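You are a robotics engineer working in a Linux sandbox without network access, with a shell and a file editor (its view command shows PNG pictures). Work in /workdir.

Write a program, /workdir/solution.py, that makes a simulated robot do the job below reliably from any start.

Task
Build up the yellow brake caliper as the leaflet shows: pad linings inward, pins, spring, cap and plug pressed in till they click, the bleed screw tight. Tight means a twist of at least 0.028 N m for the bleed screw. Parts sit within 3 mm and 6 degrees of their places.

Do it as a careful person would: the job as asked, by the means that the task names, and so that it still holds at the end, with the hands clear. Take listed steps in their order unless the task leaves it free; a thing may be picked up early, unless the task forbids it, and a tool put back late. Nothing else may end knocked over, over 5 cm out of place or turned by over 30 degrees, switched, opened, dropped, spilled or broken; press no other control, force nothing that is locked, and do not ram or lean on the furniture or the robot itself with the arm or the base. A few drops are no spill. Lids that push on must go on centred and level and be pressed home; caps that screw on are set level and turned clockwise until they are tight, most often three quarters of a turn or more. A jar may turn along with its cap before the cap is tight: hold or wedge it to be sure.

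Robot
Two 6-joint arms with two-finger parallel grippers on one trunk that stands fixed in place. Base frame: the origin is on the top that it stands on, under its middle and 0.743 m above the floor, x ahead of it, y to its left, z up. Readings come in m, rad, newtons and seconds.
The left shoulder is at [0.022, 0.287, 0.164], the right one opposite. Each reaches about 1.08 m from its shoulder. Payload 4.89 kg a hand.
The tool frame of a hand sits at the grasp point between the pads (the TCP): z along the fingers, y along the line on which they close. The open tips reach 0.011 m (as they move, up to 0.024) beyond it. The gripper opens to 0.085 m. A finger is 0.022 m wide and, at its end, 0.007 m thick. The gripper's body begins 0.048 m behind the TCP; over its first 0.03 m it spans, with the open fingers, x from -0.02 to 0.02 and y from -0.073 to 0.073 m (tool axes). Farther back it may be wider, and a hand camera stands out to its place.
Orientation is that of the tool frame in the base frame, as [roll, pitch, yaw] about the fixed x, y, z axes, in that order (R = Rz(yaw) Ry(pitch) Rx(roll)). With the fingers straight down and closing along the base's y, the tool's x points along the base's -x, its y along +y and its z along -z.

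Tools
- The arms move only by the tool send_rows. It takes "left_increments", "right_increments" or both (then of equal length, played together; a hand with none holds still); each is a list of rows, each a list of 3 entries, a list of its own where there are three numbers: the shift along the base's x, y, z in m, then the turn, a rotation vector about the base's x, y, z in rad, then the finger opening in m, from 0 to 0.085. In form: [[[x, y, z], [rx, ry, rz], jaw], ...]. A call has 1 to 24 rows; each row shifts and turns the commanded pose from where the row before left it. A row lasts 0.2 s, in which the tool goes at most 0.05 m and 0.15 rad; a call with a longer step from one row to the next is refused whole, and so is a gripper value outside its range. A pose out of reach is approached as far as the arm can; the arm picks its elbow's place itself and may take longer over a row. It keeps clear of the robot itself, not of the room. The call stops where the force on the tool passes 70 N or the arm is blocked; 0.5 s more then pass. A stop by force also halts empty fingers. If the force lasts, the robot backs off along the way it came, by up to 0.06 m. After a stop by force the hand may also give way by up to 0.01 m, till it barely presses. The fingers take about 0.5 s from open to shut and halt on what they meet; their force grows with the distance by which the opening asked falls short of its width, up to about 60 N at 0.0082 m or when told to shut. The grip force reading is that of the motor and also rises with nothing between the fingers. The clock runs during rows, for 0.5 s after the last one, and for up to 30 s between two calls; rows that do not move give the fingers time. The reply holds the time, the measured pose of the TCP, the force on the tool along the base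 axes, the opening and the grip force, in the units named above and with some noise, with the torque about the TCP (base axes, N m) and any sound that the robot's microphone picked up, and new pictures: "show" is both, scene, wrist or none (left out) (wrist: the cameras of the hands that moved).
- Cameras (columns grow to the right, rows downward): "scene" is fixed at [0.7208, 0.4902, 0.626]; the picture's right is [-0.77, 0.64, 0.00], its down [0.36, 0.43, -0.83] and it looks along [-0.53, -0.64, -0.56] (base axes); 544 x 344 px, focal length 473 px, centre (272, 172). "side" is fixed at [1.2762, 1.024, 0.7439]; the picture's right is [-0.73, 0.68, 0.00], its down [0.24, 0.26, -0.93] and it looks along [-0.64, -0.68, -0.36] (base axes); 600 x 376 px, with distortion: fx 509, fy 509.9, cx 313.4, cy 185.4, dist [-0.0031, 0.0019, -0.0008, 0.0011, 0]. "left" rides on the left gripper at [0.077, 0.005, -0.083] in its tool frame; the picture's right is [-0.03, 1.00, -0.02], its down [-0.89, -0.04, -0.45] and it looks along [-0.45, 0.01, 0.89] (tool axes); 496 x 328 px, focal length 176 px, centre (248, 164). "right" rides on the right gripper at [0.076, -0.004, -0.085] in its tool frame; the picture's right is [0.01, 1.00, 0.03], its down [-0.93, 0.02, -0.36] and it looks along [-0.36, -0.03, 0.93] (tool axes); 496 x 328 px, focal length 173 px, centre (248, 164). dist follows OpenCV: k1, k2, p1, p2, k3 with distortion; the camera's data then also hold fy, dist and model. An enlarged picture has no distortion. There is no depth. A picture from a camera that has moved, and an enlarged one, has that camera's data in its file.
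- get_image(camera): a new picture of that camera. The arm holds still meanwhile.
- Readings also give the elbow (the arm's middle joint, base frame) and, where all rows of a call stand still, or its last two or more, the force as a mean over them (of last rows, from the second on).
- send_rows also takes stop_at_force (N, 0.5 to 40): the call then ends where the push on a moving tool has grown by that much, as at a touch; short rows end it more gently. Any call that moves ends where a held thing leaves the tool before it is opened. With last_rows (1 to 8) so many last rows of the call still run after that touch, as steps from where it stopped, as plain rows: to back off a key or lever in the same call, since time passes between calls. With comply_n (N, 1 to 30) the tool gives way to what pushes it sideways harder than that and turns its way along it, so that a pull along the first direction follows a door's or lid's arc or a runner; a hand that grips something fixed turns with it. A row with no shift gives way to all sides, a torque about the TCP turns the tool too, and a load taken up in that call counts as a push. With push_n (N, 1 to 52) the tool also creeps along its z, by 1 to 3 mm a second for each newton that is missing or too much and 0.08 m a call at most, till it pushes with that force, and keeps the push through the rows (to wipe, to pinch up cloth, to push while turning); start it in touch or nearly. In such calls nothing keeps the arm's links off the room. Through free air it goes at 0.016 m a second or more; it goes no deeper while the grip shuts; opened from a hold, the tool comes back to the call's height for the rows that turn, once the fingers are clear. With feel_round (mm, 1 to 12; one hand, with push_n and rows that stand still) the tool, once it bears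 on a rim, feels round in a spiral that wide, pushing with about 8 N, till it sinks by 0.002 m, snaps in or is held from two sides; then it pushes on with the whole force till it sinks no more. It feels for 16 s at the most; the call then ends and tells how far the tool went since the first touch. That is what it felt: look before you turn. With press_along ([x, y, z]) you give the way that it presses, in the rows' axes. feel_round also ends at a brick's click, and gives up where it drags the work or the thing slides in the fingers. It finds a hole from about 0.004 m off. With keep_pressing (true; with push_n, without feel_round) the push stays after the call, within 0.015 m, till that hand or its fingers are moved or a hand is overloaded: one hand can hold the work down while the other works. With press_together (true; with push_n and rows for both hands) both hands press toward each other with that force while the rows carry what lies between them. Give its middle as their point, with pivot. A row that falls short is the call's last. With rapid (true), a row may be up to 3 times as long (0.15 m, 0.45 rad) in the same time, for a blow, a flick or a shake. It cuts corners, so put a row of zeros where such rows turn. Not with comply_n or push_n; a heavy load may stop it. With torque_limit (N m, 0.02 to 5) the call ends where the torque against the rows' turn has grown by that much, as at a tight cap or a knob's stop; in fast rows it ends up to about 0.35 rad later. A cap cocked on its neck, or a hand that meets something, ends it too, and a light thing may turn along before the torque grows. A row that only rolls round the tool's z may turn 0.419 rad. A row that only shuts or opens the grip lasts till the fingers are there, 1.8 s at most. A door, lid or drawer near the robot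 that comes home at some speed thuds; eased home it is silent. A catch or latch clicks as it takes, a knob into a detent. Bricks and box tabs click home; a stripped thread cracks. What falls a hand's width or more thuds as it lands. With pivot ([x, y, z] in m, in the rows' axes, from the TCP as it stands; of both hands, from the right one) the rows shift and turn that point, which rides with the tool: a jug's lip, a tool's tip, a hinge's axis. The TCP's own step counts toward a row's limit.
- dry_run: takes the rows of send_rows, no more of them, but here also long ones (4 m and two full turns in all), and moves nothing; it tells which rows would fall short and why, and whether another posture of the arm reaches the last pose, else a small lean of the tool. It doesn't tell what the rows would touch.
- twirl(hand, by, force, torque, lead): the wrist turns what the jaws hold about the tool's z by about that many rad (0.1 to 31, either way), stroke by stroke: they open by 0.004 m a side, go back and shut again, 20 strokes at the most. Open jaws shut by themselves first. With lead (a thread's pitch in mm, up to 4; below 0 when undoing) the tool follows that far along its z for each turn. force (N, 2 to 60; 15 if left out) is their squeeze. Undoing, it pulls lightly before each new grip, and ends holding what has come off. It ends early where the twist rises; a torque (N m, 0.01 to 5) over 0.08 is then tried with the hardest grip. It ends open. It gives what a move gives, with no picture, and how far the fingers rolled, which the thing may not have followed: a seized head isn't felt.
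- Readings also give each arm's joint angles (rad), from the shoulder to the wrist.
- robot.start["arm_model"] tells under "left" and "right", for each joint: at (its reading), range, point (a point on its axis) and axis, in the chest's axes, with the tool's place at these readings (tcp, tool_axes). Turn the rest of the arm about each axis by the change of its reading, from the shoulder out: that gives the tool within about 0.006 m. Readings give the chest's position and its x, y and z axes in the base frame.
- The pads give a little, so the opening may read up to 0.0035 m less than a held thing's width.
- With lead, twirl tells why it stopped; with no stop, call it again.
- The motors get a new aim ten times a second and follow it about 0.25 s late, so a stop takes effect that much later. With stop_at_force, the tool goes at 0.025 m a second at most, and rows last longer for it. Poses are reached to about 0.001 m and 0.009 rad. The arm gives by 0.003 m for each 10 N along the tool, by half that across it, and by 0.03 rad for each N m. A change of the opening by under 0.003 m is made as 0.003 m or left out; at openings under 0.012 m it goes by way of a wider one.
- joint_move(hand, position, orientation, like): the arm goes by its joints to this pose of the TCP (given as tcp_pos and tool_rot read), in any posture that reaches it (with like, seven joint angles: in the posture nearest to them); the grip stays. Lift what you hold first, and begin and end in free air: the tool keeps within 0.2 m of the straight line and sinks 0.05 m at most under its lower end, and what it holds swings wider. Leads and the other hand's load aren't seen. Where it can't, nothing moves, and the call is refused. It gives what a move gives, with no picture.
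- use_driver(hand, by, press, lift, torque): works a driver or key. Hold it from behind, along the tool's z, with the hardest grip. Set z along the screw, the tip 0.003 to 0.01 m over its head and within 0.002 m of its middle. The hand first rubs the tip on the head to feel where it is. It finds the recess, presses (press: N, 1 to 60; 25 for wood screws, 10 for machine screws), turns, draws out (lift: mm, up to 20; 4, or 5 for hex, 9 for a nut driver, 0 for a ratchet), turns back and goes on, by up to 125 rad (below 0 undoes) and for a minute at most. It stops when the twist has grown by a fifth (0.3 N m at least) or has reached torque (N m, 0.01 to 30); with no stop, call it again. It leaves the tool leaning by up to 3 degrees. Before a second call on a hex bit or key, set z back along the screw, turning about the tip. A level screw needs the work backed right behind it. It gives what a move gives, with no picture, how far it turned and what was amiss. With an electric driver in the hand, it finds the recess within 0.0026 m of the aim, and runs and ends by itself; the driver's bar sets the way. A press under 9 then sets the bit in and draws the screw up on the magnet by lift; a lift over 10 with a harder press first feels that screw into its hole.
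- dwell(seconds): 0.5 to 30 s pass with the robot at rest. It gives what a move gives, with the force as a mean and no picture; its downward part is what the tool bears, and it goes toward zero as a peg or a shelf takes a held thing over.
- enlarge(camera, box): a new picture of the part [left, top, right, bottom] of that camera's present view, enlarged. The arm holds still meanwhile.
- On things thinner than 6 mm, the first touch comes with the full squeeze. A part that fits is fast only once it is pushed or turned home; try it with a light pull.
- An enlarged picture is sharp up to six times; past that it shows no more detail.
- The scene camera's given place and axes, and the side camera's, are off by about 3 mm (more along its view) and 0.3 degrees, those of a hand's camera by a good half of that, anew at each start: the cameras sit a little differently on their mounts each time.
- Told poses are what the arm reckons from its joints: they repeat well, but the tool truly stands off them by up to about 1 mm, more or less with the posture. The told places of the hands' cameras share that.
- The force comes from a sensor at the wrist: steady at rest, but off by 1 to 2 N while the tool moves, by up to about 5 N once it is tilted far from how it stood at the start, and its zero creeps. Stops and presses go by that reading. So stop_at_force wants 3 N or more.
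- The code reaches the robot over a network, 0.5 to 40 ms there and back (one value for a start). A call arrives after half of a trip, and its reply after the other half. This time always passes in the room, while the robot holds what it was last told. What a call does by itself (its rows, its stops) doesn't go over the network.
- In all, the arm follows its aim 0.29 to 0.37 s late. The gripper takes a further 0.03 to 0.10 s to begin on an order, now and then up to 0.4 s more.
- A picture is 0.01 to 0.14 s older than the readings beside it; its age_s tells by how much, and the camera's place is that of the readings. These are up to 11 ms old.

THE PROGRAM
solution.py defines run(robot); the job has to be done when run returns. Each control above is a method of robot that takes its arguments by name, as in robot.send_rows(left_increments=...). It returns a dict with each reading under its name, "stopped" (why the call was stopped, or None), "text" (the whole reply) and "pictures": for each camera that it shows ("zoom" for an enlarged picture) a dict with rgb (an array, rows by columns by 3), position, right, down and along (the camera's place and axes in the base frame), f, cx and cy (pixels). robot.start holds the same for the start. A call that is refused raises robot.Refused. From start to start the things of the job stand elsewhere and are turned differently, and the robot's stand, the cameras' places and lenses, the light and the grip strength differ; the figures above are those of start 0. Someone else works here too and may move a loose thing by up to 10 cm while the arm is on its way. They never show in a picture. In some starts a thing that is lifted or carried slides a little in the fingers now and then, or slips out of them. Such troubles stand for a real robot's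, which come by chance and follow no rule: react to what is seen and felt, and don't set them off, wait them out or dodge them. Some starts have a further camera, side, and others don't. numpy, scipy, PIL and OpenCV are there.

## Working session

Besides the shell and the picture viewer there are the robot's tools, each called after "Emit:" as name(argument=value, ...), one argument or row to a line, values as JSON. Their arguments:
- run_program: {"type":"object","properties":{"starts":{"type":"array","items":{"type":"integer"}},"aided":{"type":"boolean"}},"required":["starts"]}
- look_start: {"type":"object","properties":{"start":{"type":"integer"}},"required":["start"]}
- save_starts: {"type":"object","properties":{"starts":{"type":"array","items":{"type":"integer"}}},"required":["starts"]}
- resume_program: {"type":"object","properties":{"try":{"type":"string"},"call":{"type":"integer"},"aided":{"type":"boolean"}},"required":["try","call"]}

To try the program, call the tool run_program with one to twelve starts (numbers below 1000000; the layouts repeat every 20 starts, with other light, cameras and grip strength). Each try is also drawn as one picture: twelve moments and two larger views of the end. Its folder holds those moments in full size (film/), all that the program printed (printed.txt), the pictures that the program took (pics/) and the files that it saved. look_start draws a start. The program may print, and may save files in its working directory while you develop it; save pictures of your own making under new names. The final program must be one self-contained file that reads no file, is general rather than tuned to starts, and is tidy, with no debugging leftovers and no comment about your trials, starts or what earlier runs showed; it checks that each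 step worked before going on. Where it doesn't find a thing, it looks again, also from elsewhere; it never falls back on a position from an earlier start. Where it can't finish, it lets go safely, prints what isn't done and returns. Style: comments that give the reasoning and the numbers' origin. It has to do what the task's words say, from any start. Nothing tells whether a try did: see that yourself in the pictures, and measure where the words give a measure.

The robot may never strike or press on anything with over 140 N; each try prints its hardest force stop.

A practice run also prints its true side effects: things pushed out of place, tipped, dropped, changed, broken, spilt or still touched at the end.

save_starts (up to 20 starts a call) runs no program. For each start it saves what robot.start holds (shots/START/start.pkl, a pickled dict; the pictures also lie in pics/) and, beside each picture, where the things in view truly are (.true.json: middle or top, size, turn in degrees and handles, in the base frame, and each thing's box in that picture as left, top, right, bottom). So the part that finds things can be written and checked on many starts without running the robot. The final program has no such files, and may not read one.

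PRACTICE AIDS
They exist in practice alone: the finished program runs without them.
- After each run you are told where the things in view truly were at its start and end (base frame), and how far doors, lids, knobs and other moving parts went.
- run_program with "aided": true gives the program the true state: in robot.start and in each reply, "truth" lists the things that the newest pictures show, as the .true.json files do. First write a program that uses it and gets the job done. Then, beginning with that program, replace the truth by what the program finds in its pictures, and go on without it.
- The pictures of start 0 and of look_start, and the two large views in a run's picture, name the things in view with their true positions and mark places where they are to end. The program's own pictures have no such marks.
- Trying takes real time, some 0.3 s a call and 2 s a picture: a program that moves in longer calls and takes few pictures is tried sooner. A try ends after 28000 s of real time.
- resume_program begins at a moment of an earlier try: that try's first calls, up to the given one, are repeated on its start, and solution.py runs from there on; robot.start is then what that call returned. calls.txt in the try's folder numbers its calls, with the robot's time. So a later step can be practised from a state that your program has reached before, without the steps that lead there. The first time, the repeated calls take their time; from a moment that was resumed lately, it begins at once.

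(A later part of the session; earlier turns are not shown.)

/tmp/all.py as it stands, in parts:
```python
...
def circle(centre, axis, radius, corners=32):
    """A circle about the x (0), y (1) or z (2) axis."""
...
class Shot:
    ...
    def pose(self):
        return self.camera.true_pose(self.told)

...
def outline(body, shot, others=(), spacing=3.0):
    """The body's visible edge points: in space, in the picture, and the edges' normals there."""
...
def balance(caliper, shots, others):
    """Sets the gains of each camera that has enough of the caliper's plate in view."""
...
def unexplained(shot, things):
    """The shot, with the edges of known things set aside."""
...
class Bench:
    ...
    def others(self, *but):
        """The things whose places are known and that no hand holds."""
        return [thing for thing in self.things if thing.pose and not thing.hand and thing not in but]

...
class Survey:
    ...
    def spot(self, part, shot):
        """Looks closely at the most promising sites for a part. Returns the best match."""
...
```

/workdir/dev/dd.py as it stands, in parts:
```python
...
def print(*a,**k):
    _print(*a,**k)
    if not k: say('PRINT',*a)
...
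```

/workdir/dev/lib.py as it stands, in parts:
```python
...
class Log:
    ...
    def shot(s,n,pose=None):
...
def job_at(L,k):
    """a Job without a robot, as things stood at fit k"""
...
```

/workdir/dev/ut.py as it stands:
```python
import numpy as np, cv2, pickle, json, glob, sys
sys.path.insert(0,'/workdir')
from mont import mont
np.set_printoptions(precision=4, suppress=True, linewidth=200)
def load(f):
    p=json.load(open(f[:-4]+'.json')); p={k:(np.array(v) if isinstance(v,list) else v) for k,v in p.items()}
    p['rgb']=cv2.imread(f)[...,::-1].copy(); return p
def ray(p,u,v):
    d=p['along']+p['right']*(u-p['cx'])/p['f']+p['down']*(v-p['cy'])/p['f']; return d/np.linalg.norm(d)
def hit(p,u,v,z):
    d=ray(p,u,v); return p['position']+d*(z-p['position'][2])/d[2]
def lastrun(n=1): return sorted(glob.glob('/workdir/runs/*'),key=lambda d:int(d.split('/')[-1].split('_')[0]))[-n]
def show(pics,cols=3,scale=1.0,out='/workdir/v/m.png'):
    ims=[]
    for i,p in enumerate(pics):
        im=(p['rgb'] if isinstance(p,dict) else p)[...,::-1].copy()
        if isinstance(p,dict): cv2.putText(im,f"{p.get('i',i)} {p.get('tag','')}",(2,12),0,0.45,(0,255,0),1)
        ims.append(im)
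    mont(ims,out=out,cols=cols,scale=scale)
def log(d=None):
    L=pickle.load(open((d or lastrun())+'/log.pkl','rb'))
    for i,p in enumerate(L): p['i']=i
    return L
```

```bash
cd /workdir && cat src/e_vision.py
```

```text
# ---------------------------------------------------------------------------------------------
# Measuring: a shape's edges are drawn onto those in the pictures, by least squares
# ---------------------------------------------------------------------------------------------

def tool_pose(readings, hand):
    return Pose(readings[f"{hand}_tcp_pos"],
                Rotation.from_euler("xyz", readings[f"{hand}_tool_rot"]).as_matrix())


class Camera:
    """Holds how far a camera truly sits from where it is told to, in its own axes, and the gains
    that take its colour cast away."""

    def __init__(self, name, picture):
        self.name, self.gains = name, np.ones(3)
        self.f, self.centre = picture["f"], np.array([picture["cx"], picture["cy"]], float)
        self.size = np.array(picture["rgb"].shape[1::-1], float)
        self.error = np.zeros(6)
        # The stated errors: 3 mm (more along the view) and 0.3 degrees, a good half of that on a hand.
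        self.doubts = np.array([3 * MM, 3 * MM, 6 * MM] + [0.3 * DEG] * 3) * (0.6 if name in HANDS else 1)

    def true_pose(self, told):
        return told @ Pose(self.error[:3], turn(self.error[3:]))


class Shot:
    """One picture, with how the arms stood when it was taken."""

    def __init__(self, camera, picture, readings):
        self.camera = camera
        self.tools = {hand: tool_pose(readings, hand) for hand in HANDS}
        self.fingers = {hand: Body(gripper_shape(round(readings[f"{hand}_finger_gap"], 4)), Pose(), hand)
                        for hand in HANDS}
        postures = [Posture(hand, self.tools[hand]) for hand in HANDS]
        self.arms = np.vstack([balls * (1, 1, 1, 0.85) for posture in postures for balls in posture.arm] +
                              [posture.carried(hand_balls(0)[:4]) for posture in postures
                               if posture.hand != camera.name])
        self.rgb = np.asarray(picture["rgb"], np.uint8)
        self.size = np.array(self.rgb.shape[1::-1])
        # The told centre counts from the picture's corner, an index from its first pixel's middle.
        self.f, self.centre = picture["f"], np.array([picture["cx"], picture["cy"]]) - 0.5
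        if picture.get("dist") is not None:
            plain = np.array([[self.f, 0, self.centre[0]], [0, self.f, self.centre[1]], Z])
            lens = plain.copy()
            lens[1, 1] = picture.get("fy", self.f)
            self.rgb = cv2.undistort(self.rgb, lens, np.array(picture["dist"], float), None, plain)
        axes = np.column_stack([picture["right"], picture["down"], picture["along"]])
        self.told = Pose(picture["position"], axes)
        self.heed = np.ones((1, 1), np.float32)  # per pixel, how much an edge there counts

    @property
    def pose(self):
        return self.camera.true_pose(self.told)

    def project(self, points):
        local = self.pose.into(points)
        return self.centre + self.f * local[..., :2] / np.maximum(local[..., 2:], 1e-4)

    def at_height(self, pixel, heights):
        """The points at these heights that lie on a pixel's ray."""
        eye, ray = self.pose.p, self.pose.R @ (*(pixel - self.centre) / self.f, 1)
        return eye + np.multiply.outer((heights - eye[2]) / ray[2], ray)

    def inside(self, pixels, border=2):
        return np.all((pixels >= border) & (pixels <= self.size - 1 - border), axis=-1)

    def smooth(self, blur):
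        """The blurred picture, and the colour slope per pixel that its grain alone gives."""
        image = cv2.GaussianBlur(self.rgb.astype(np.float32), (0, 0), blur)
        grain = np.median(np.linalg.norm(np.diff(image[::4], axis=1), axis=2))
        return image, max(float(grain), 0.3 / blur)

    def shows(self, points, covers=(), own=None):
        """Which points lie in the picture and are hidden neither by the robot nor by the covers."""
        eye = self.pose.p
        shown = self.inside(self.project(points), 3)
        rays, balls = points[shown] - eye, self.arms[:, :3] - eye
        depths = unit(rays) @ balls.T
        between = (depths > 0) & (depths < np.linalg.norm(rays, axis=1, keepdims=True))
        shown[shown] = ~np.any(between & (np.sum(balls ** 2, 1) - depths ** 2 < self.arms[:, 3] ** 2), 1)
        for cover in (*self.fingers.values(), Body(MAST_VIEW, Pose()), *covers):
            if cover is not own:
                frame = cover.pose_in(self)
                shown[shown] = ~cover.shape.hides(frame.into(eye), frame.into(points[shown]))
        return shown

    def scale(self, point):
        """Pixels per metre at that point."""
        return self.f / max(self.pose.into(point)[2], 0.02)


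def sample(image, pixels):
    """The picture's values at pixel places of any array shape."""
    flat = np.asarray(pixels, np.float32).reshape(-1, 2).clip(-1e4, 1e4)
    grid = np.vstack([flat, np.zeros((1024 - len(flat) % 1024, 2), np.float32)]).reshape(-1, 1024, 2)
    values = cv2.remap(image, grid, None, cv2.INTER_LINEAR, borderMode=cv2.BORDER_REPLICATE)
    return values.reshape(-1, *image.shape[2:])[:len(flat)].reshape(
        np.shape(pixels)[:-1] + image.shape[2:])


class Body:
    """A shape at a pose: in the base frame, or in the tool frame of the hand that carries it."""

    def __init__(self, shape, pose, hand=None):
        self.shape, self.pose, self.hand = shape, pose, hand
        self.match = 0.0  # the share of its visible edges that the last fit found in the pictures
        self.points = 0   # how many edge points that was judged on

    def pose_in(self, shot):
        return shot.tools[self.hand] @ self.pose if self.hand else self.pose


def doubt(shift=0.0, rise=0.0, lean=0.0, yaw=0.0, size=0.0):
    """How far a pose may be off before a fit: x, y, z, the turns about them, and the size."""
    return np.array([shift, shift, rise, lean, lean, yaw, size])


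def outline(body, shot, others=(), spacing=3.0):
    """The body's visible edge points: in space, in the picture, and the edges' normals there."""
    pose = body.pose_in(shot)
    points, ways = body.shape.edges(pose.into(shot.pose.p), spacing / shot.scale(pose.out(body.shape.middle)))
    points, ways = pose.out(points), ways @ pose.R.T
    keep = shot.shows(points, others, body)
    points, ways = points[keep], ways[keep]
    pixels = shot.project(points)
    along = unit(shot.project(points + 1e-4 * ways) - pixels)
    return points, pixels, along[:, ::-1] * (1, -1)


def nearest_edges(shot, pixels, normals, reach):
    """Along each normal, the offset in pixels of the likeliest edge, and how clear it is (0..1)."""
    step = max(0.5, reach / 12)
    blur = 0.7 if step < 0.9 else 1.4 if step < 2 else 2.8
    image, grain = shot.smooth(blur)
    count = math.ceil(reach / step) + 2
    offsets = np.arange(-count, count + 1) * step
    along = normals[:, None, ::-1] * (2 * blur, -2 * blur)
    line = pixels[:, None] + offsets[:, None] * normals[:, None]
    before, on, after = (sample(image, line + side * along) for side in (-1, 0, 1))
    profile = (before + on + after) / 3
    slope = np.linalg.norm(profile[:, 2:] - profile[:, :-2], axis=2) / (2 * step)
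    # An edge that crosses ours, or mere texture, changes along ours as well.
    sideways = np.linalg.norm(after - before, axis=2)[:, 2:-2] / (4 * blur)
    offsets = offsets[2:-2]
    left, peak, right = slope[:, :-2], slope[:, 1:-1], slope[:, 2:]
    strength = np.where((peak > left) & (peak >= right), peak - 1.5 * sideways - grain, 0).clip(0)
    best = (np.sqrt(strength) * np.exp(-(offsets / reach) ** 2)).argmax(1)
    left, peak, right, strength = (v[np.arange(len(best)), best] for v in (left, peak, right, strength))
    between = 0.5 * (left - right) / np.minimum(left - 2 * peak + right, -1e-6)
    return offsets[best] + step * between.clip(-0.5, 0.5), (strength / (3 * grain + 1.5 / blur)).clip(0, 1)


def edge_equations(body, shot, others, reach):
    """For each edge point: its miss in pixels, a weight, and how the miss changes with the body's
    7 and the camera's 6 unknowns. The last value is the reach in pixels."""
    pose, camera = body.pose_in(shot), shot.pose
    points, pixels, normals = outline(body, shot, others)
    if not len(points):
        return None
    local = camera.into(points)
    pixel_reach = max(1.8, reach * shot.f / np.median(local[:, 2]))
    misses, weights = nearest_edges(shot, pixels, normals, pixel_reach)
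    weights *= sample(shot.heed, pixels + misses[:, None] * normals)
    pull = np.column_stack([normals, -np.sum(normals * local[:, :2], 1) / local[:, 2]])
    pull *= shot.f / local[:, 2:]
    frame = shot.tools[body.hand].R if body.hand else np.eye(3)
    push, arm = pull @ camera.R.T @ frame, (points - pose.p) @ frame
    by_body = np.column_stack([push, np.cross(arm, push), np.sum(arm * push, 1)])
    return misses, weights, by_body, np.hstack([-pull, np.cross(pull, local)]), pixel_reach


# How far a fit searches in each of its rounds, for a body known to 4 mm or to 1.5 mm.
NEAR, FINE = MM * np.array([4, 3, 2, 1.2, 0.7]), MM * np.array([2, 1.2, 0.6])


def fit(body, shots, doubts, reaches, others=(), calibrate=False, hinge=None):
    """Moves the body onto its edges in the shots, searching so far (m) in each round. The doubts
    hold at the origin and along the axes of hinge, where something holds the body there. With
    calibrate, the cameras' mounting errors are solved too, with the finger pads as a gauge."""
    first = body.pose
    cameras = list({shot.camera: None for shot in shots}) if calibrate else []
    total = np.concatenate([np.zeros(7)] + [camera.error for camera in cameras])
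    prior = np.diag(np.concatenate([np.maximum(doubts, 1e-6)] + [camera.doubts for camera in cameras]) ** -2.0)
    motion = np.eye(7)
    if hinge:
        motion[:3, :3] = motion[3:6, 3:6] = hinge.R.T
        motion[:3, 3:6] = hinge.R.T @ np.cross(np.eye(3), hinge.p - first.p).T
    prior[:7, :7] = motion.T @ prior[:7, :7] @ motion
    for reach in reaches:
        blocks = []
        for shot in shots:
            gauges = [shot.fingers[shot.camera.name]] if calibrate and shot.camera.name in HANDS else []
            for thing in [body] + gauges:
                found = edge_equations(thing, shot, others, reach)
                if found is None:
                    continue
                misses, weights, by_body, by_camera, pixel_reach = found
                slopes = np.zeros((len(misses), len(total)))
                slopes[:, :7] = by_body * (thing is body)
                if calibrate:
                    at = 7 + 6 * cameras.index(shot.camera)
                    slopes[:, at:at + 6] = by_camera
                blocks.append((misses, weights, slopes, np.full(len(misses), pixel_reach / 3.5)))
        if not blocks:
            break
        misses, weights, slopes, spread = (np.concatenate(v) for v in zip(*blocks))
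        step = np.zeros(len(total))
        for widen in (3, 2, 1.5, 1, 1, 1):
            # Neighbouring points err alike, so each counts for a ninth; far misses for less.
            trust = weights / (9 * spread ** 2) / (1 + ((misses - slopes @ step) / (widen * spread)) ** 2) ** 2
            system = slopes.T @ (slopes * trust[:, None]) + prior
            step = np.linalg.solve(system, slopes.T @ (trust * misses) - prior @ total)
        total += step
        body.pose = Pose(first.p + total[:3], turn(total[3:6]) @ first.R, first.s * (1 + total[6]))
        for i, camera in enumerate(cameras):
            camera.error = total[7 + 6 * i:13 + 6 * i].copy()
    return judge(body, shots, others)


# The share of its edges that is found for a thing that is there is 0.5 to 0.9, by chance under 0.4.
SURE, LIKELY = 0.53, 0.42
PLAIN = 0.62  # the same for the best of the many poses that are tried for a loose part


def judge(body, shots, others=(), slack=0.35 * MM):
    """Sets and returns the share of the body's edges that lie on an edge in the pictures."""
    hits = [np.zeros(0)]
    for shot in shots:
        found = edge_equations(body, shot, others, 1.5 * slack)
        if found is not None:
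            hits.append(found[1] * (np.abs(found[0]) < found[4] / 1.5))
    hits = np.concatenate(hits)
    body.points, body.match = len(hits), float(hits.sum() / max(len(hits), 12))
    return body.match
```

```bash
cd /workdir && cat src/l_job.py
```

```text
# ---------------------------------------------------------------------------------------------
# The job
# ---------------------------------------------------------------------------------------------

# Forces in N: a touch; more than a pin's sliding takes (4 to 8); more than any catch takes (49).
TOUCH, SNAG, FIRMEST = 7.0, 13.0, 55.0
PITCH, TWIST = 1.0 * MM, 0.085  # the screw's thread, and three times the N m that count as tight
ATTEMPTS = 12


class Job:
    def __init__(self, robot):
        # In the leaflet's order. The linings face the disc, the pins enter at the washers, and the
        # caliper's plate names its +x boss BLEED and the other one INLET.
        self.parts = [
            Part("back pad", PAD_KIND, at(0, 23.3, 103.3)),
            Part("front pad", PAD_KIND, at(0, -23.3, 103.3, 180)),
            Part("first pin", PIN_KIND, at(-PIN_X, WASHER_Y, PIN_Z, 90)),
            Part("second pin", PIN_KIND, at(PIN_X, WASHER_Y, PIN_Z, 90)),
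            Part("spring", SPRING_KIND, at(0, 0, 91.8)),
            Part("bleed screw", SCREW_KIND, at(BOSS_X, BOSS_Y, 121.5)),
            Part("inlet plug", PLUG_KIND, at(-BOSS_X, BOSS_Y, 114.5)),
            Part("dust cap", CAP_KIND, at(BOSS_X, BOSS_Y, 124.2))]
        self.rig = Rig(robot)
        self.bench = Bench(self.rig)
        self.survey = Survey(self.bench, self.parts)
        self.caliper = self.survey.caliper
        self.done = []

    def build(self):
        self.survey.look_around()
        for part in self.parts:
            self.install(part)
            self.done.append(part)

    def install(self, part):
        """Takes a part to its seat. Whatever goes wrong, it lets go, looks, and starts from there."""
        for _ in range(ATTEMPTS):
            try:
                if not part.pose:
                    self.survey.find(part)
                    if part.shape is CAP and not is_begun(part, part.pose, self.caliper):
                        self.survey.tell_ends(part)
                if self.attempt(part):
                    return
            except MISHAPS as trouble:
                print(f"{part.name}: {trouble}")
                if part.pose and not isinstance(trouble, OutOfReach):
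                    part.lose(part.pose.p)
        raise Trouble(f"the {part.name} is not in after {ATTEMPTS} attempts")

    def attempt(self, part):
        """One grip on a part, from taking it to letting go. Returns whether it is in."""
        begun, origin = is_begun(part, part.pose, self.caliper), part.pose
        plan = self.choose_plan(part, begun)
        try:
            self.survey.calibrate(plan.hand)
            self.take(part, plan, begun)
            if plan.rest:
                self.lift(plan.hand)
                self.put_away(part, plan, plan.rest)
                return False
            if begun:
                self.straighten(part, plan)
            if not (self.slide(part, plan) if begun else self.carry_in(part, plan)):
                raise Trouble("it snags on its way in")
            if part.shape is SCREW and not plan.grip.short:
                self.tighten(part, plan)
            elif part.kind.clicks:
                furthest = plan.grip.short + 2 * MM if plan.grip.short else -2.5 * MM
                self.press(part, plan.hand, self.holding(part, plan, furthest))
        except MISHAPS as trouble:
            part.failures.append(plan)
            part.barred += [plan] * isinstance(trouble, OutOfReach)
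            self.put_away(part, plan, origin)
            raise
        self.let_go(part, plan)
        return self.is_seated(part, plan)

    def choose_plan(self, part, begun):
        """Straight to the seat if that can be done; else the part is first laid down where it can."""
        def to_seat(part):
            return best_plan(part, plans_to_seat(part, self.caliper), self.bench, begun)

        plan, laid = to_seat(part), Part(part.name, part.kind, part.seat)
        if plan:
            return plan
        for laid.pose in [] if begun else resting_poses(part, self.survey.clearings()):
            plan = best_plan(part, plans_to_lay_down(part, laid.pose), self.bench, begun)
            if plan and to_seat(laid):
                return plan
        raise Trouble("neither hand has room to take it")

    def take(self, part, plan, begun):
        """Grips a part, after a last look at it from just above."""
        rig, hand, grip = self.rig, plan.hand, plan.grip
        self.bench.make_way(hand, plan.tools)
        rig.jaws[hand] = opening(grip)
        self.bench.travel(hand, hovering(tool_at(part.pose, grip)))
        if not begun:
            shots = rig.close_ups([hand], part.pose.out(part.shape.skin), 8 * MM)
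            if not shots or not self.survey.confirm(part, shots):
                raise Trouble("it is no longer where it was seen")
        tool = tool_at(part.pose, grip)
        if not rig.reaches(hand, [tool]):
            raise OutOfReach(f"the {hand} hand cannot get down to it this way")
        rig.settle(hand, tool @ Pose(-0.025 * Z), within=1.5 * MM)
        stopped = rig.move(hand, tool, stop_at_force=TOUCH)
        if not stopped:
            rig.settle(hand, tool, within=0.7 * MM)
            rig.grip(hand, max(0, grip.width - part.kind.squeeze))
        if stopped or not self.holds(part, plan):
            rig.grip(hand, opening(grip))
            rig.move(hand, hovering(tool))
            raise Trouble("the fingers met something on their way down" if stopped else "the fingers missed it")
        # The fingers centre it between them.
        held, meant = rig.tool(hand).inverse() @ part.pose, tool.inverse() @ part.pose
        part.pose, part.hand = held.shifted((meant.p - held.p) * Y), hand
        part.fast &= abs(self.to_go(part, plan)) < 3 * MM

    def holds(self, part, plan):
        width, gap = plan.grip.width * self.bench.size, self.rig.gap(plan.hand)
        least = self.rig.jaws[plan.hand] + 0.8 * MM if part.shape is CAP else width - 2.5 * MM
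        return least < gap < width + 2 * MM

    def holding(self, part, plan, back, up=0.0):
        """The tool's pose that has the held part so far before its seat, and so far over its way."""
        tool = on_way(part, plan.seat, self.caliper, back) @ part.pose.inverse()
        return Pose(tool.p + up * Z, tool.R)

    def lift(self, hand):
        """Draws a part straight up out of its holder."""
        stopped = self.rig.shift(hand, 0.035 * Z, pace=0.008)
        if stopped:
            raise Trouble(stopped)

    def carry_in(self, part, plan):
        """Lifts a part, carries it over, sees how it sits in the fingers, lines it up and slides it in."""
        rig, hand, kind = self.rig, plan.hand, part.kind
        self.lift(hand)
        self.bench.travel(hand, self.holding(part, plan, kind.stroke + STAND_OFF, 2 * OVER_SEAT))
        # If it misses, it may stick out further than it seemed to: each try sets out further back.
        for start in kind.stroke + STAND_OFF + MM * np.array([0, 4, 8]):
            rig.move(hand, self.holding(part, plan, start, OVER_SEAT), stop_at_force=TOUCH)
            skin = (rig.tool(hand) @ part.pose).out(part.shape.skin)
            self.see_in_hand(part, plan, self.survey.close_look(hand, np.vstack([skin, skin - OVER_SEAT * Z])))
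            rig.settle(hand, self.holding(part, plan, start, OVER_SEAT), part.pose.out(kind.nose), 2 * MM)
            if rig.move(hand, self.holding(part, plan, start), stop_at_force=TOUCH):
                continue
            rig.settle(hand, self.holding(part, plan, start), part.pose.out(kind.nose))
            if self.slide(part, plan):
                return True
            rig.move(hand, *self.along_way(part, plan, start), pace=0.008)
        return False

    def to_go(self, part, plan):
        """How far the held part is before its seat."""
        return short_of_seat(part, self.rig.tool(plan.hand) @ part.pose, self.caliper)[0]

    def along_way(self, part, plan, back):
        """Tool poses that take the held part on along its way, or back, to so far before its seat."""
        now = self.to_go(part, plan)
        poses = [self.holding(part, plan, step) for step in np.linspace(now, back, 2 + int(abs(now - back) / (5 * MM)))]
        return [pose.shifted(self.rig.tool(plan.hand).p - poses[0].p) for pose in poses[1:]]

    def straighten(self, part, plan):
        """Lines up a part that has tilted in its hole."""
        if self.to_go(part, plan) > 30 * MM:
            self.rig.settle(plan.hand, self.holding(part, plan, self.to_go(part, plan)))

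    def see_in_hand(self, part, plan, shots):
        """Measures a held part. Between flat pads it can only slide, and turn about their normal."""
        if not self.holds(part, plan):
            raise Trouble("it slipped out of the fingers")
        shape, pose, others = part.shape, part.pose, self.bench.others()
        if shape is CAP:
            across = pose.R[1]
            flattening = 1 - (self.rig.gap(plan.hand) + 0.5 * MM) / (plan.grip.width * pose.s)
            shape = Shape([(CAP.corners - flattening * np.outer(CAP.corners @ across, across)) / MM])
        doubts = np.array([3 * MM, 0.3 * MM, 3 * MM, 0.005, 0.05, 0.005, 0])
        best, pads = Body(shape, pose, plan.hand), Pose((finger_reach(plan.grip.width) - 7 * MM) * Z)
        if fit(best, shots, doubts, NEAR, others, hinge=pads) < SURE:
            slid = [Body(shape, pads @ at(x, 0, z, 0, tip * Y) @ pads.inverse() @ pose, plan.hand)
                    for x in (-5, 0, 5) for z in (0, 5) for tip in (-20, -8, 0, 8, 20)]
            rival = max(slid, key=lambda body: fit(body, shots, doubts, NEAR, others, hinge=pads))
            best = rival if rival.match > best.match + 0.05 else best
        if best.match < 0.3:
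            raise Trouble("it does not show in the fingers as it should")
        part.pose = best.pose

    def slide(self, part, plan):
        """Slides a held part in till it bears on its seat, or as far as the grip allows. Where it
        snags, it feels round for the opening. Returns whether it got there."""
        rig, hand, kind, short = self.rig, plan.hand, part.kind, plan.grip.short
        way = self.caliper.pose.R @ kind.way
        rig.tare(hand)
        rig.clicked, snags = False, 0
        while snags < 4:
            before = self.to_go(part, plan)
            stopped = rig.move(hand, *self.along_way(part, plan, short or min(before, 0) - 2 * MM),
                               stop_at_force=SNAG if part.shape is PIN else TOUCH)
            part.fast |= rig.clicked
            if not self.holds(part, plan):
                raise Trouble("it slipped out of the fingers")
            if part.fast or self.to_go(part, plan) < max(short + 2 * MM, kind.bears):
                return bool(part.shape is not PIN or part.fast or (stopped and not short) or self.is_threaded(hand))
            if before - self.to_go(part, plan) < 1.5 * MM:
                if self.fingers_meet(plan.hand, way) and is_begun(part, rig.tool(hand) @ part.pose, self.caliper):
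                    return True
                snags += 1
                if 1 < snags < 4:
                    rig.stay(hand, 4, push_n=SNAG, feel_round=4, press_along=way.tolist())
                    rig.ease(hand)
                    if short_of_seat(part, rig.tool(hand) @ part.pose, self.caliper)[1] > 7 * MM:
                        break
        return False

    def is_threaded(self, hand):
        """Whether a held pin is in its lug and has not ridden over it: then it resists a step aside."""
        rig = self.rig
        rig.ease(hand)
        tool, before = rig.tool(hand), rig.force(hand)
        aside = tool.R[:, 1] * np.sign(tool.R[:, 1] @ tool.p)  # away from the mast
        rig.shift(hand, 5 * MM * aside)
        resists = (before - rig.force(hand)) @ aside > 4
        rig.shift(hand, -5 * MM * aside)
        return resists

    def fingers_meet(self, hand, way):
        """Whether it is the fingers that bear on the caliper, as they do when a part has slid in them."""
        tips = gripper_shape(round(self.rig.gap(hand), 3)).patch.skin
        return CALIPER.clearance(self.caliper.pose.into(self.rig.tool(hand).out(tips) + 2 * MM * way)) < 0.3 * MM

    def press(self, part, hand, furthest):
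        """Presses harder and harder till the part clicks, or the tool has got as far as it may. The
        arm bends aside under load, so it gives way sideways to keep the push straight. Returns whether
        it came to the firmest push."""
        rig, way = self.rig, self.caliper.pose.R @ part.kind.way
        for step in range(40):
            load, to_go = rig.load(hand), (furthest.p - rig.tool(hand).p) @ way
            if part.fast or -load @ way > FIRMEST or to_go < 0:
                break
            if step == 0 and to_go > 10 * MM:
                rig.shift(hand, (to_go - 2 * MM) * way, stop_at_force=35)
            else:
                rig.shift(hand, 2.5 * MM * way + GIVE / 3 * (load - (load @ way) * way))
            part.fast |= rig.clicked
        firm = -rig.load(hand) @ way > FIRMEST
        rig.ease(hand)
        return firm

    def thumb_home(self, part, plan):
        """Presses a part home from behind with the shut fingers, which cannot slide on it. Returns
        whether it came to the firmest push."""
        rig, hand, way = self.rig, plan.hand, self.caliper.pose.R @ part.kind.way
        seat = self.caliper.pose @ plan.seat
        tool, corners = tool_at(seat, plan.grip), gripper_shape(0).corners
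        tips = tool.out(corners[corners[:, 2] > finger_reach(0) - 12 * MM])
        seated = tool.shifted(way * ((seat.out(part.shape.corners) @ way).min() - (tips @ way).max()))
        behind = seated.shifted(-way * (short_of_seat(part, part.pose, self.caliper)[0] + 4 * MM))
        room = self.bench.room(hand, but=part)
        if min(room.around(Posture(hand, pose), 0, ROOM_AT_WORK) for pose in (behind, hovering(behind))) < 0:
            return False
        rig.jaws[hand], firm = 0, False
        rig.move(hand, hovering(behind))
        if not rig.move(hand, behind, stop_at_force=TOUCH):
            rig.settle(hand, behind, within=MM)
            rig.tare(hand)
            firm = self.press(part, hand, seated.shifted(3 * MM * way))
            rig.shift(hand, -4 * MM * way)
        rig.move(hand, hovering(rig.tool(hand)), pace=0.015)
        rig.grip(hand, opening(plan.grip))
        return firm

    def tighten(self, screw, plan):
        """Runs the screw in stroke by stroke, and tightens it till the wrist reads the twist."""
        rig, hand, shut = self.rig, plan.hand, self.rig.jaws[plan.hand]
        rig.ease(hand)
        start = rig.tool(hand)
        back = self.to_go(screw, plan)
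        axis = (start @ screw.pose).out(-0.02 * Z) - start.p
        # It seats after 6 to 8 turns; the last of them is made slowly, as the arm stops late.
        for _ in range(round(10 * math.tau / STROKE)):
            pace = 0.14 if back > 1.2 * MM else 0.07
            if rig.roll(hand, STROKE, pace, PITCH, pivot=axis.tolist(), torque_limit=TWIST):
                break
            back -= PITCH * STROKE / math.tau
            rig.grip(hand, opening(plan.grip))
            rig.roll(hand, -STROKE, 0.418)
            pose = on_way(screw, plan.seat, self.caliper, max(back, 0))
            screw.pose, axis = tool_at(pose, plan.grip).inverse() @ pose, ZERO
            rig.settle(hand, tool_at(pose, plan.grip), within=MM)
            rig.grip(hand, shut)
            if not self.holds(screw, plan):
                raise Trouble("the fingers lost its hexagon")
        else:
            raise Trouble("its thread has not taken")
        for _ in range(12):
            before = rig.tool(hand)
            if rig.roll(hand, 0.2, 0.02, torque_limit=TWIST) and norm(turn_between(before.R, rig.tool(hand).R)) < 0.03:
                break
        # A stop lets the twist fall off again, so it is built up by tiny steps and read at rest.
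        for _ in range(10):
            rig.roll(hand, 0.005, 0.005)
            screw.fast = rig.twist(hand) > TWIST
            if screw.fast:
                break

    def let_go(self, part, plan):
        rig, hand = self.rig, plan.hand
        rig.ease(hand)
        part.pose, part.hand = rig.tool(hand) @ part.pose, None
        rig.grip(hand, opening(plan.grip))
        rig.move(hand, hovering(rig.tool(hand)), pace=0.015)

    def put_away(self, part, plan, pose):
        """Frees the hand: a part that it holds stays in its hole, or is set down at a pose; with no
        way there, on what is below."""
        rig, hand = self.rig, plan.hand
        if not part.hand:
            return
        if self.holds(part, plan) and not is_begun(part, rig.tool(hand) @ part.pose, self.caliper):
            tool = pose @ part.pose.inverse()
            with contextlib.suppress(Trouble):
                self.bench.travel(hand, Pose(tool.p + 0.035 * Z, tool.R))
                rig.settle(hand, Pose(tool.p + 0.02 * Z, tool.R))
            rig.tare(hand)
            rig.shift(hand, (tool.p - rig.tool(hand).p - 2 * MM) * Z, stop_at_force=TOUCH)
        self.let_go(part, plan)
        part.lose(part.pose.out(part.shape.middle))

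    def measure(self, part, hand):
        """Measures where a part has ended up in the caliper; returns how far from its seat."""
        part.fast |= part.kind.clicks and self.rig.clicked  # a catch may take only as the fingers open
        shots = self.survey.close_look(hand, part.pose.out(part.shape.skin))
        way = self.caliper.pose.R @ part.kind.way
        best = self.survey.in_hole(part, shots, [part.pose.shifted(-back * MM * way) for back in (0, 4, 8)])
        if best.match < 0.3:
            raise Trouble("it does not show where it was let go")
        part.pose = best.pose
        return norm(self.caliper.pose.into(part.pose.out(part.shape.middle)) - part.seat.out(part.shape.middle))

    def is_seated(self, part, plan):
        """Whether a part is in its place and fast; one that the grip failed to push home is pressed
        again. One that sits right and does not yield to the firmest push has clicked unheard."""
        off, short = self.measure(part, plan.hand), plan.grip.short
        if part.kind.clicks and not part.fast and (short and short + 8 * MM) <= off < part.kind.bears + 7 * MM:
            firm = self.thumb_home(part, plan)
            off = self.measure(part, plan.hand)
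            part.fast |= firm and off < MM
        return off < 2.5 * MM and part.pose.lean < 5 * DEG and (part.fast or part.shape is PAD)

    def stand_clear(self):
        """Takes both hands up and away, the one that was at work first."""
        for hand in sorted(HANDS, key=lambda hand: hand != self.bench.busy):
            with contextlib.suppress(Trouble):
                self.bench.fold(hand)


def run(robot):
    job = Job(robot)
    try:
        job.build()
    except MISHAPS as trouble:
        print(f"Stopped: {trouble}. Not fitted:", ", ".join(part.name for part in job.parts[len(job.done):]))
    job.stand_clear()
```

```bash
cd /workdir/dev && cat > t46.py <<'EOF'
from lib import *
import lib, time
ims=[]
for s,n,name in ((61,57,'first pin'),(69,34,'back pad'),(69,397,'first pin'),(62,902,'spring'),(68,839,'spring'),(69,475,'spring'),(71,83,'spring')):
    L=Log(f'044_start{s}'); shp={'first pin':'PIN','back pad':'PAD','spring':'SPRING'}[name]
    k=min(i for i,f in enumerate(L.F) if f['shots'] and f['shots'][0]>=n and f['shape']==shp)
    J,part,b=job_at(L,k); shot=L.shot(n); part.traces=[shot.pose.p]
    balance(J.caliper,[shot],J.bench.others(J.caliper))
    J.rig.close_ups=lambda *a:[shot]; J.survey.as_fallen=lambda part,pose,eye:None
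    S=J.survey; t=time.time(); log=[]; st=S.sites
    def sites(p,sh):
        for x in st(p,sh): log.append((round(x.promise),(x.points[0]*1000).round().tolist()[:2])); yield x
    S.sites=sites
    pl=plainness; res=[]
    def hook(b,*a): m=pl(b,*a); res.append((m,b)); return m
    lib.plainness=hook
    S.spot(part,shot); lib.plainness=pl
    m,b=max(res,key=lambda r:r[0],default=(0,None)); print(s,part.name,round(m,2),b and (b.pose.p*1000).round(),round(time.time()-t,1),log,flush=True)
    u=unexplained(shot,J.bench.others(part)); im=(shot.rgb*(0.4+0.6*u.heed[...,None])).astype(np.uint8)
    if b:
        for p in outline(b,shot)[1]: cv2.circle(im,p.round().astype(int).tolist(),1,(0,255,0),-1)
    ims.append(im)
show(ims,4)
EOF
timeout 550 python t46.py
```

```text
61 first pin 0.54 [526. 132.  19.] 4.1 [(591, [488.0, 134.0]), (233, [491.0, 21.0]), (559, [447.0, 135.0]), (121, [442.0, 209.0]), (238, [482.0, 210.0]), (275, [433.0, 4.0])]
69 back pad 0.34 [ 465. -259.   24.] 13.3 [(386, [444.0, -232.0]), (418, [435.0, -372.0]), (275, [372.0, -299.0]), (430, [383.0, -223.0]), (184, [415.0, -187.0]), (440, [422.0, -324.0])]
69 first pin 0.61 [ 571. -150.    5.] 3.7 [(76, [445.0, -192.0]), (545, [558.0, -132.0]), (80, [447.0, -122.0]), (52, [447.0, -162.0]), (246, [527.0, -94.0]), (71, [487.0, -278.0])]
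62 spring 0.36 [ 382. -260.    6.] 26.2 [(46, [390.0, -371.0]), (38, [393.0, -235.0]), (46, [411.0, -289.0]), (21, [428.0, -118.0]), (38, [418.0, -427.0]), (30, [495.0, -294.0])]
68 spring 0.24 [ 418. -390.   28.] 26.2 [(15, [335.0, -256.0]), (26, [386.0, -337.0]), (21, [379.0, -397.0]), (21, [293.0, -233.0]), (7, [221.0, -240.0]), (12, [251.0, -262.0])]
69 spring 0.27 [ 359. -281.   11.] 22.0 [(18, [346.0, -347.0]), (20, [416.0, -296.0]), (21, [412.0, -366.0]), (23, [354.0, -296.0]), (20, [400.0, -228.0]), (16, [404.0, -177.0])]
71 spring 0.48 [ 255. -283.    8.] 24.4 [(42, [239.0, -273.0]), (17, [152.0, -426.0]), (55, [274.0, -245.0]), (68, [227.0, -318.0]), (26, [160.0, -340.0]), (25, [428.0, -202.0])]
```

```bash
cd /workdir && cat src/i_bench.py src/g_rig.py
```

```text
class Bench:
    """What stands where, and the arms' moves among it."""

    def __init__(self, rig):
        self.rig = rig
        self.things = []
        self.height, self.size = 0.0, 1.0  # of the bench top, and of the job's things
        self.busy = HANDS[1]               # the hand that was last at work

    def others(self, *but):
        """The things whose places are known and that no hand holds."""
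        return [thing for thing in self.things if thing.pose and not thing.hand and thing not in but]

    def balls(self, hand, tool, first_limb=0):
        posture = Posture(hand, tool)
        return np.vstack([*posture.arm[first_limb:], posture.carried(hand_balls(WIDE_OPEN))])

    def room(self, hand, but=None, alone=False):
        """The room for an arm. With alone, only the shoulder of the other one counts. The leaflet's
        ends are seen from afar, to some 25 mm, so it counts as that much longer."""
        other, things = (OTHER[hand], self.rig.tool(OTHER[hand])), self.others(but)
        things += [Body(LEAFLET, thing.pose @ Pose(x * X)) for thing in things if thing.shape is LEAFLET
                   for x in (-0.025, 0.025)]
        return Room(things, self.height, Posture(*other).arm[0] if alone else self.balls(*other))

    def route(self, hand, goal):
        """The poses that take a hand, with what it holds, through free air to a goal, or None."""
        loads = [thing.pose.out(thing.shape.skin[::12]) for thing in self.things if thing.hand == hand]
        load = np.insert(np.vstack([np.zeros((0, 3))] + loads), 3, 4 * MM, axis=1)
        return self.room(hand).way(hand, self.rig.tool(hand), goal, self.rig.jaws[hand], load, self.rig.reaches)

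    def travel(self, hand, goal, route=None):
        """Takes a hand to a goal. If there is no way, it folds this arm up first, then the other."""
        route = route or self.route(hand, goal)
        for folding in (hand, OTHER[hand]):
            if not route:
                self.fold(folding)
                route = self.route(hand, goal)
        if not route:
            raise OutOfReach(f"the {hand} arm has no free way to {goal.p.round(3)}")
        stopped = self.rig.move(hand, *route)
        if stopped:
            raise Trouble(stopped)

    def swings(self, hand):
        """The swings that an arm can get to: the foot of its upper arm sweeps round some 70 mm over
        the bench and cannot pass a taller thing."""
        room, now = self.room(hand, alone=True), Posture(hand, self.rig.tool(hand)).swing

        def gap(swing):
            return room.gaps(Posture(hand, parked(hand, swing)).arm[1]).min()

        least = min(2 * MM, gap(now) - MM)
        return [now] + [swing for step in (-0.1, 0.1) for swing in itertools.takewhile(
            lambda swing: abs(swing) < 2 and gap(swing) > least, itertools.count(now + step, step))]

    def parking(self, hand):
        """Returns a function that tells, for poses of this hand, how much room the other arm can
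        leave them (1 is plenty) and where it best waits for that, swinging as little as may be."""
        idle, own = OTHER[hand], self.swings(hand)
        room, swings = self.room(idle, alone=True), self.swings(idle)
        stands = [(pose, self.balls(idle, pose, 1), room.around(Posture(idle, pose), WIDE_OPEN) / 3 - abs(swing - swings[0]) / 10)
                  for swing in swings for pose in [parked(idle, swing)]]

        def best_for(poses):
            needed = np.vstack([self.balls(hand, pose) for pose in poses])
            rated = [(min(1, gaps_between(balls, needed).min() / (3 * ROOM_WANTED)), worth, pose)
                     for pose, balls, worth in stands]
            left, _, pose = max(rated, key=lambda entry: entry[0] + entry[1])
            gets_there = all(min(own) - 0.1 < Posture(hand, pose).swing < max(own) + 0.1 for pose in poses)
            return (min(1, 3 * left) if gets_there else -1), pose

        return best_for

    def fold(self, hand):
        """Takes a hand up and to its own side, as far as there is a way."""
        tool = self.rig.tool(hand)
        swing = bearings(hand, tool)[0]
        for pose in (parked(hand, min(swing, 0.3)), parked(hand, min(swing, 0.7)), parked(hand, swing), tool.shifted(0.15 * Z)):
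            route = self.route(hand, pose)
            if route:
                self.rig.move(hand, *route)
                return

    def make_way(self, hand, poses):
        """Takes the other arm out of the way of these poses, after this one if it bars the way."""
        idle, pose = OTHER[hand], self.parking(hand)(poses)[1]
        if norm(self.rig.tool(idle).p - pose.p) > 0.01:
            route = self.route(idle, pose)
            if not route:
                self.fold(hand)
            self.travel(idle, pose, route)
        self.busy = hand

    def viewpoints(self, hand, place, aside=0.0):
        """Poses with room to spare from which the hand's camera looks down on a place of the bench,
        past the fingers, in the order of their roll."""
        room, found = self.room(hand, alone=True), []
        for yaw in np.arange(8) * 45 * DEG:
            axes = pointing_down(yaw)
            poses = [Pose(place * (1, 1, 0) + (self.height + height) * Z + axes @ (-0.035, aside, 0), axes)
                     for height in (0.19, 0.26, 0.34)]
            found += [pose for pose in poses
                      if min(room.around(Posture(hand, pose), jaw) for jaw in (0, WIDE_OPEN)) > 0.6][:1]
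        return sorted(found, key=lambda pose: Posture(hand, pose).roll)

    def go_over(self, place):
        """Takes a hand to where its camera looks down on a place of the bench, if one can get there."""
        def effort(choice):
            hand, pose = choice
            _, reach, height, roll = bearings(hand, pose)
            # Close to its shoulder an arm stands in its own view.
            return ((hand != self.busy) + 10 * height + 20 * max(0, 0.33 - reach) +
                    0.3 * abs(roll - Posture(hand, self.rig.tool(hand)).roll))

        parking = functools.cache(self.parking)
        choices = sorted(((hand, pose) for hand in HANDS for pose in self.viewpoints(hand, place)), key=effort)
        for hand, pose in itertools.islice(((hand, pose) for hand, pose in choices if parking(hand)([pose])[0] > 0.5), 4):
            with contextlib.suppress(OutOfReach):
                self.make_way(hand, [pose, pose.shifted(-0.1 * Z)])
                self.travel(hand, pose)
                break

    def look_at(self, place, span):
        """A close-up of a place of the bench and so much round it, from a hand over it."""
        self.go_over(place)
        square = place + box((-span, 0, span), (-span, 0, span), (0.02,))
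        return self.rig.close_ups([self.busy], square, 0)


# ---------------------------------------------------------------------------------------------
# The robot's controls
# ---------------------------------------------------------------------------------------------

WIDE_OPEN, MOST_ROWS = 0.085, 24
ROW_SHIFT, ROW_TURN = 0.04, 0.14  # a little under what one row may take
GIVE = 0.3 * MM                   # how far the arm gives along the tool for each newton


class Rig:
    """The robot, with its latest readings and whether it has heard a click."""

    def __init__(self, robot):
        self.robot, self.readings, self.clicked = robot, robot.start, False
        self.pictures = robot.start["pictures"]
        self.cameras = {name: Camera(name, picture) for name, picture in self.pictures.items()}
        self.first_shots = [Shot(self.cameras[name], picture, robot.start)
                            for name, picture in self.pictures.items()]
        self.mounts = {shot.camera.name: self.tool(shot.camera.name).inverse() @ shot.told
                       for shot in self.first_shots if shot.camera.name in HANDS}
        self.jaws = {hand: min(self.gap(hand), WIDE_OPEN) for hand in HANDS}
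        self.tares = {hand: ZERO for hand in HANDS}

    def ask(self, control, **arguments):
        """The reply of a control."""
        try:
            return getattr(self.robot, control)(**arguments)
        except self.robot.Refused as refusal:
            raise Trouble(f"the robot refused: {refusal}") from refusal

    def call(self, control, **arguments):
        """Runs a control that moves; returns why it was stopped, or None."""
        self.readings = self.ask(control, **arguments)
        self.clicked |= any(sound in str(self.readings.get("heard")) for sound in ("snap", "click"))
        return self.readings["stopped"]

    def tool(self, hand):
        return tool_pose(self.readings, hand)

    def gap(self, hand):
        return self.readings[f"{hand}_finger_gap"]

    def force(self, hand):
        return np.array(self.readings.get(f"{hand}_mean force", self.readings[f"{hand}_contact_force"]))

    def tare(self, hand):
        self.stay(hand, 2)
        self.tares[hand] = self.force(hand)

    def load(self, hand):
        """The force that has come onto the tool since it was last tared."""
        return self.force(hand) - self.tares[hand]

    def twist(self, hand):
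        """The torque that resists a clockwise roll. One reading is off by up to 0.03 N m, hence five."""
        torques = []
        for _ in range(5):
            self.call("dwell", seconds=0.5)
            torques.append(self.readings[f"{hand}_torque"])
        return -np.mean(torques, 0) @ self.tool(hand).R[:, 2]

    def shot(self, name):
        return Shot(self.cameras[name], self.ask("get_image", camera=name)["pictures"][name], self.readings)

    def close_ups(self, names, points, margin, covers=()):
        """Enlarged pictures of the points and so much around them, from those of the cameras that
        have a good part of them in view."""
        shots = []
        for name in names:
            camera = self.cameras[name]
            view = Shot(camera, self.pictures[name], self.readings)
            if name in HANDS:
                view.told = self.tool(name) @ self.mounts[name]
            if view.shows(points, covers).mean() < 0.2:
                continue
            pixels = view.project(points).clip(0, camera.size)
            span = np.ptp(pixels, axis=0) + 2 * margin * view.scale(points.mean(0))
            half = camera.size / 2 * np.clip((span / camera.size).max(), 1 / 6, 0.98)
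            middle = np.clip((pixels.min(0) + pixels.max(0)) / 2, half, camera.size - half)
            reply = self.ask("enlarge", camera=name, box=[*(middle - half).tolist(), *(middle + half).tolist()])
            shots.append(Shot(camera, reply["pictures"]["zoom"], self.readings))
        return shots

    def rows(self, hand, poses, pace=ROW_SHIFT, spin_pace=ROW_TURN):
        rows, last = [], self.tool(hand)
        for pose in poses:
            shift, spin = pose.p - last.p, turn_between(last.R, pose.R)
            count = max(1, math.ceil(norm(shift) / pace), math.ceil(norm(spin) / spin_pace))
            rows += [[(shift / count).tolist(), (spin / count).tolist(), float(self.jaws[hand])]] * count
            last = pose
        return rows

    def reaches(self, hand, poses):
        """Whether the arm can pass through the poses without meeting a joint's stop or the robot."""
        some = poses[::-math.ceil(len(poses) / MOST_ROWS)][::-1]
        reply = self.ask("dry_run", **{f"{hand}_increments": self.rows(hand, some, math.inf, math.inf)})
        return not any("fall short" in key for key in reply)

    def move(self, hand, *poses, pace=ROW_SHIFT, spin_pace=ROW_TURN, **limits):
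        """Goes through the poses in straight lines; returns why it was stopped, or None."""
        rows = self.rows(hand, poses, pace, spin_pace)
        for at in range(0, len(rows), MOST_ROWS):
            stopped = self.call("send_rows", **{f"{hand}_increments": rows[at:at + MOST_ROWS]}, **limits)
            if stopped:
                return stopped
        return None

    def shift(self, hand, by, **options):
        return self.move(hand, self.tool(hand).shifted(by), **options)

    def roll(self, hand, angle, spin_pace, lead=0.0, **limits):
        """Rolls the tool about its z, and advances it by lead for each turn."""
        goal = self.tool(hand) @ upright(lead * angle / math.tau * Z, angle)
        return self.move(hand, goal, spin_pace=spin_pace, **limits)

    def ease(self, hand):
        """Takes the load off the tool, a little less each time than the arm is said to give."""
        for _ in range(6):
            load, along = self.load(hand), self.tool(hand).R[:, 2]
            if norm(load) < 5:
                break
            self.shift(hand, GIVE * (0.7 * load + 0.3 * (load @ along) * along))

    def stay(self, hand, rows, **options):
        return self.move(hand, *[self.tool(hand)] * rows, **options)

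    def grip(self, hand, jaw):
        self.jaws[hand] = jaw
        self.stay(hand, 1)

    def settle(self, hand, pose, point=ZERO, within=0.5 * MM):
        """Brings the tool, and above all that point of its frame, exactly to a pose nearby. The
        joints stick and slip by about 1 mm, so each round makes up only a part of the miss."""
        for share in (1, 0.7, 0.6, 0.6, 0.5, 0.5, 0.5):
            now = self.tool(hand)
            miss, spin = pose.out(point) - now.out(point), turn_between(now.R, pose.R)
            if norm(miss) < within and norm(spin) < 0.008:
                break
            axes = turn(share * spin) @ now.R
            stopped = self.move(hand, Pose(now.out(point) + share * miss - axes @ point, axes), pace=0.015)
            if stopped:
                raise Trouble(stopped)
```

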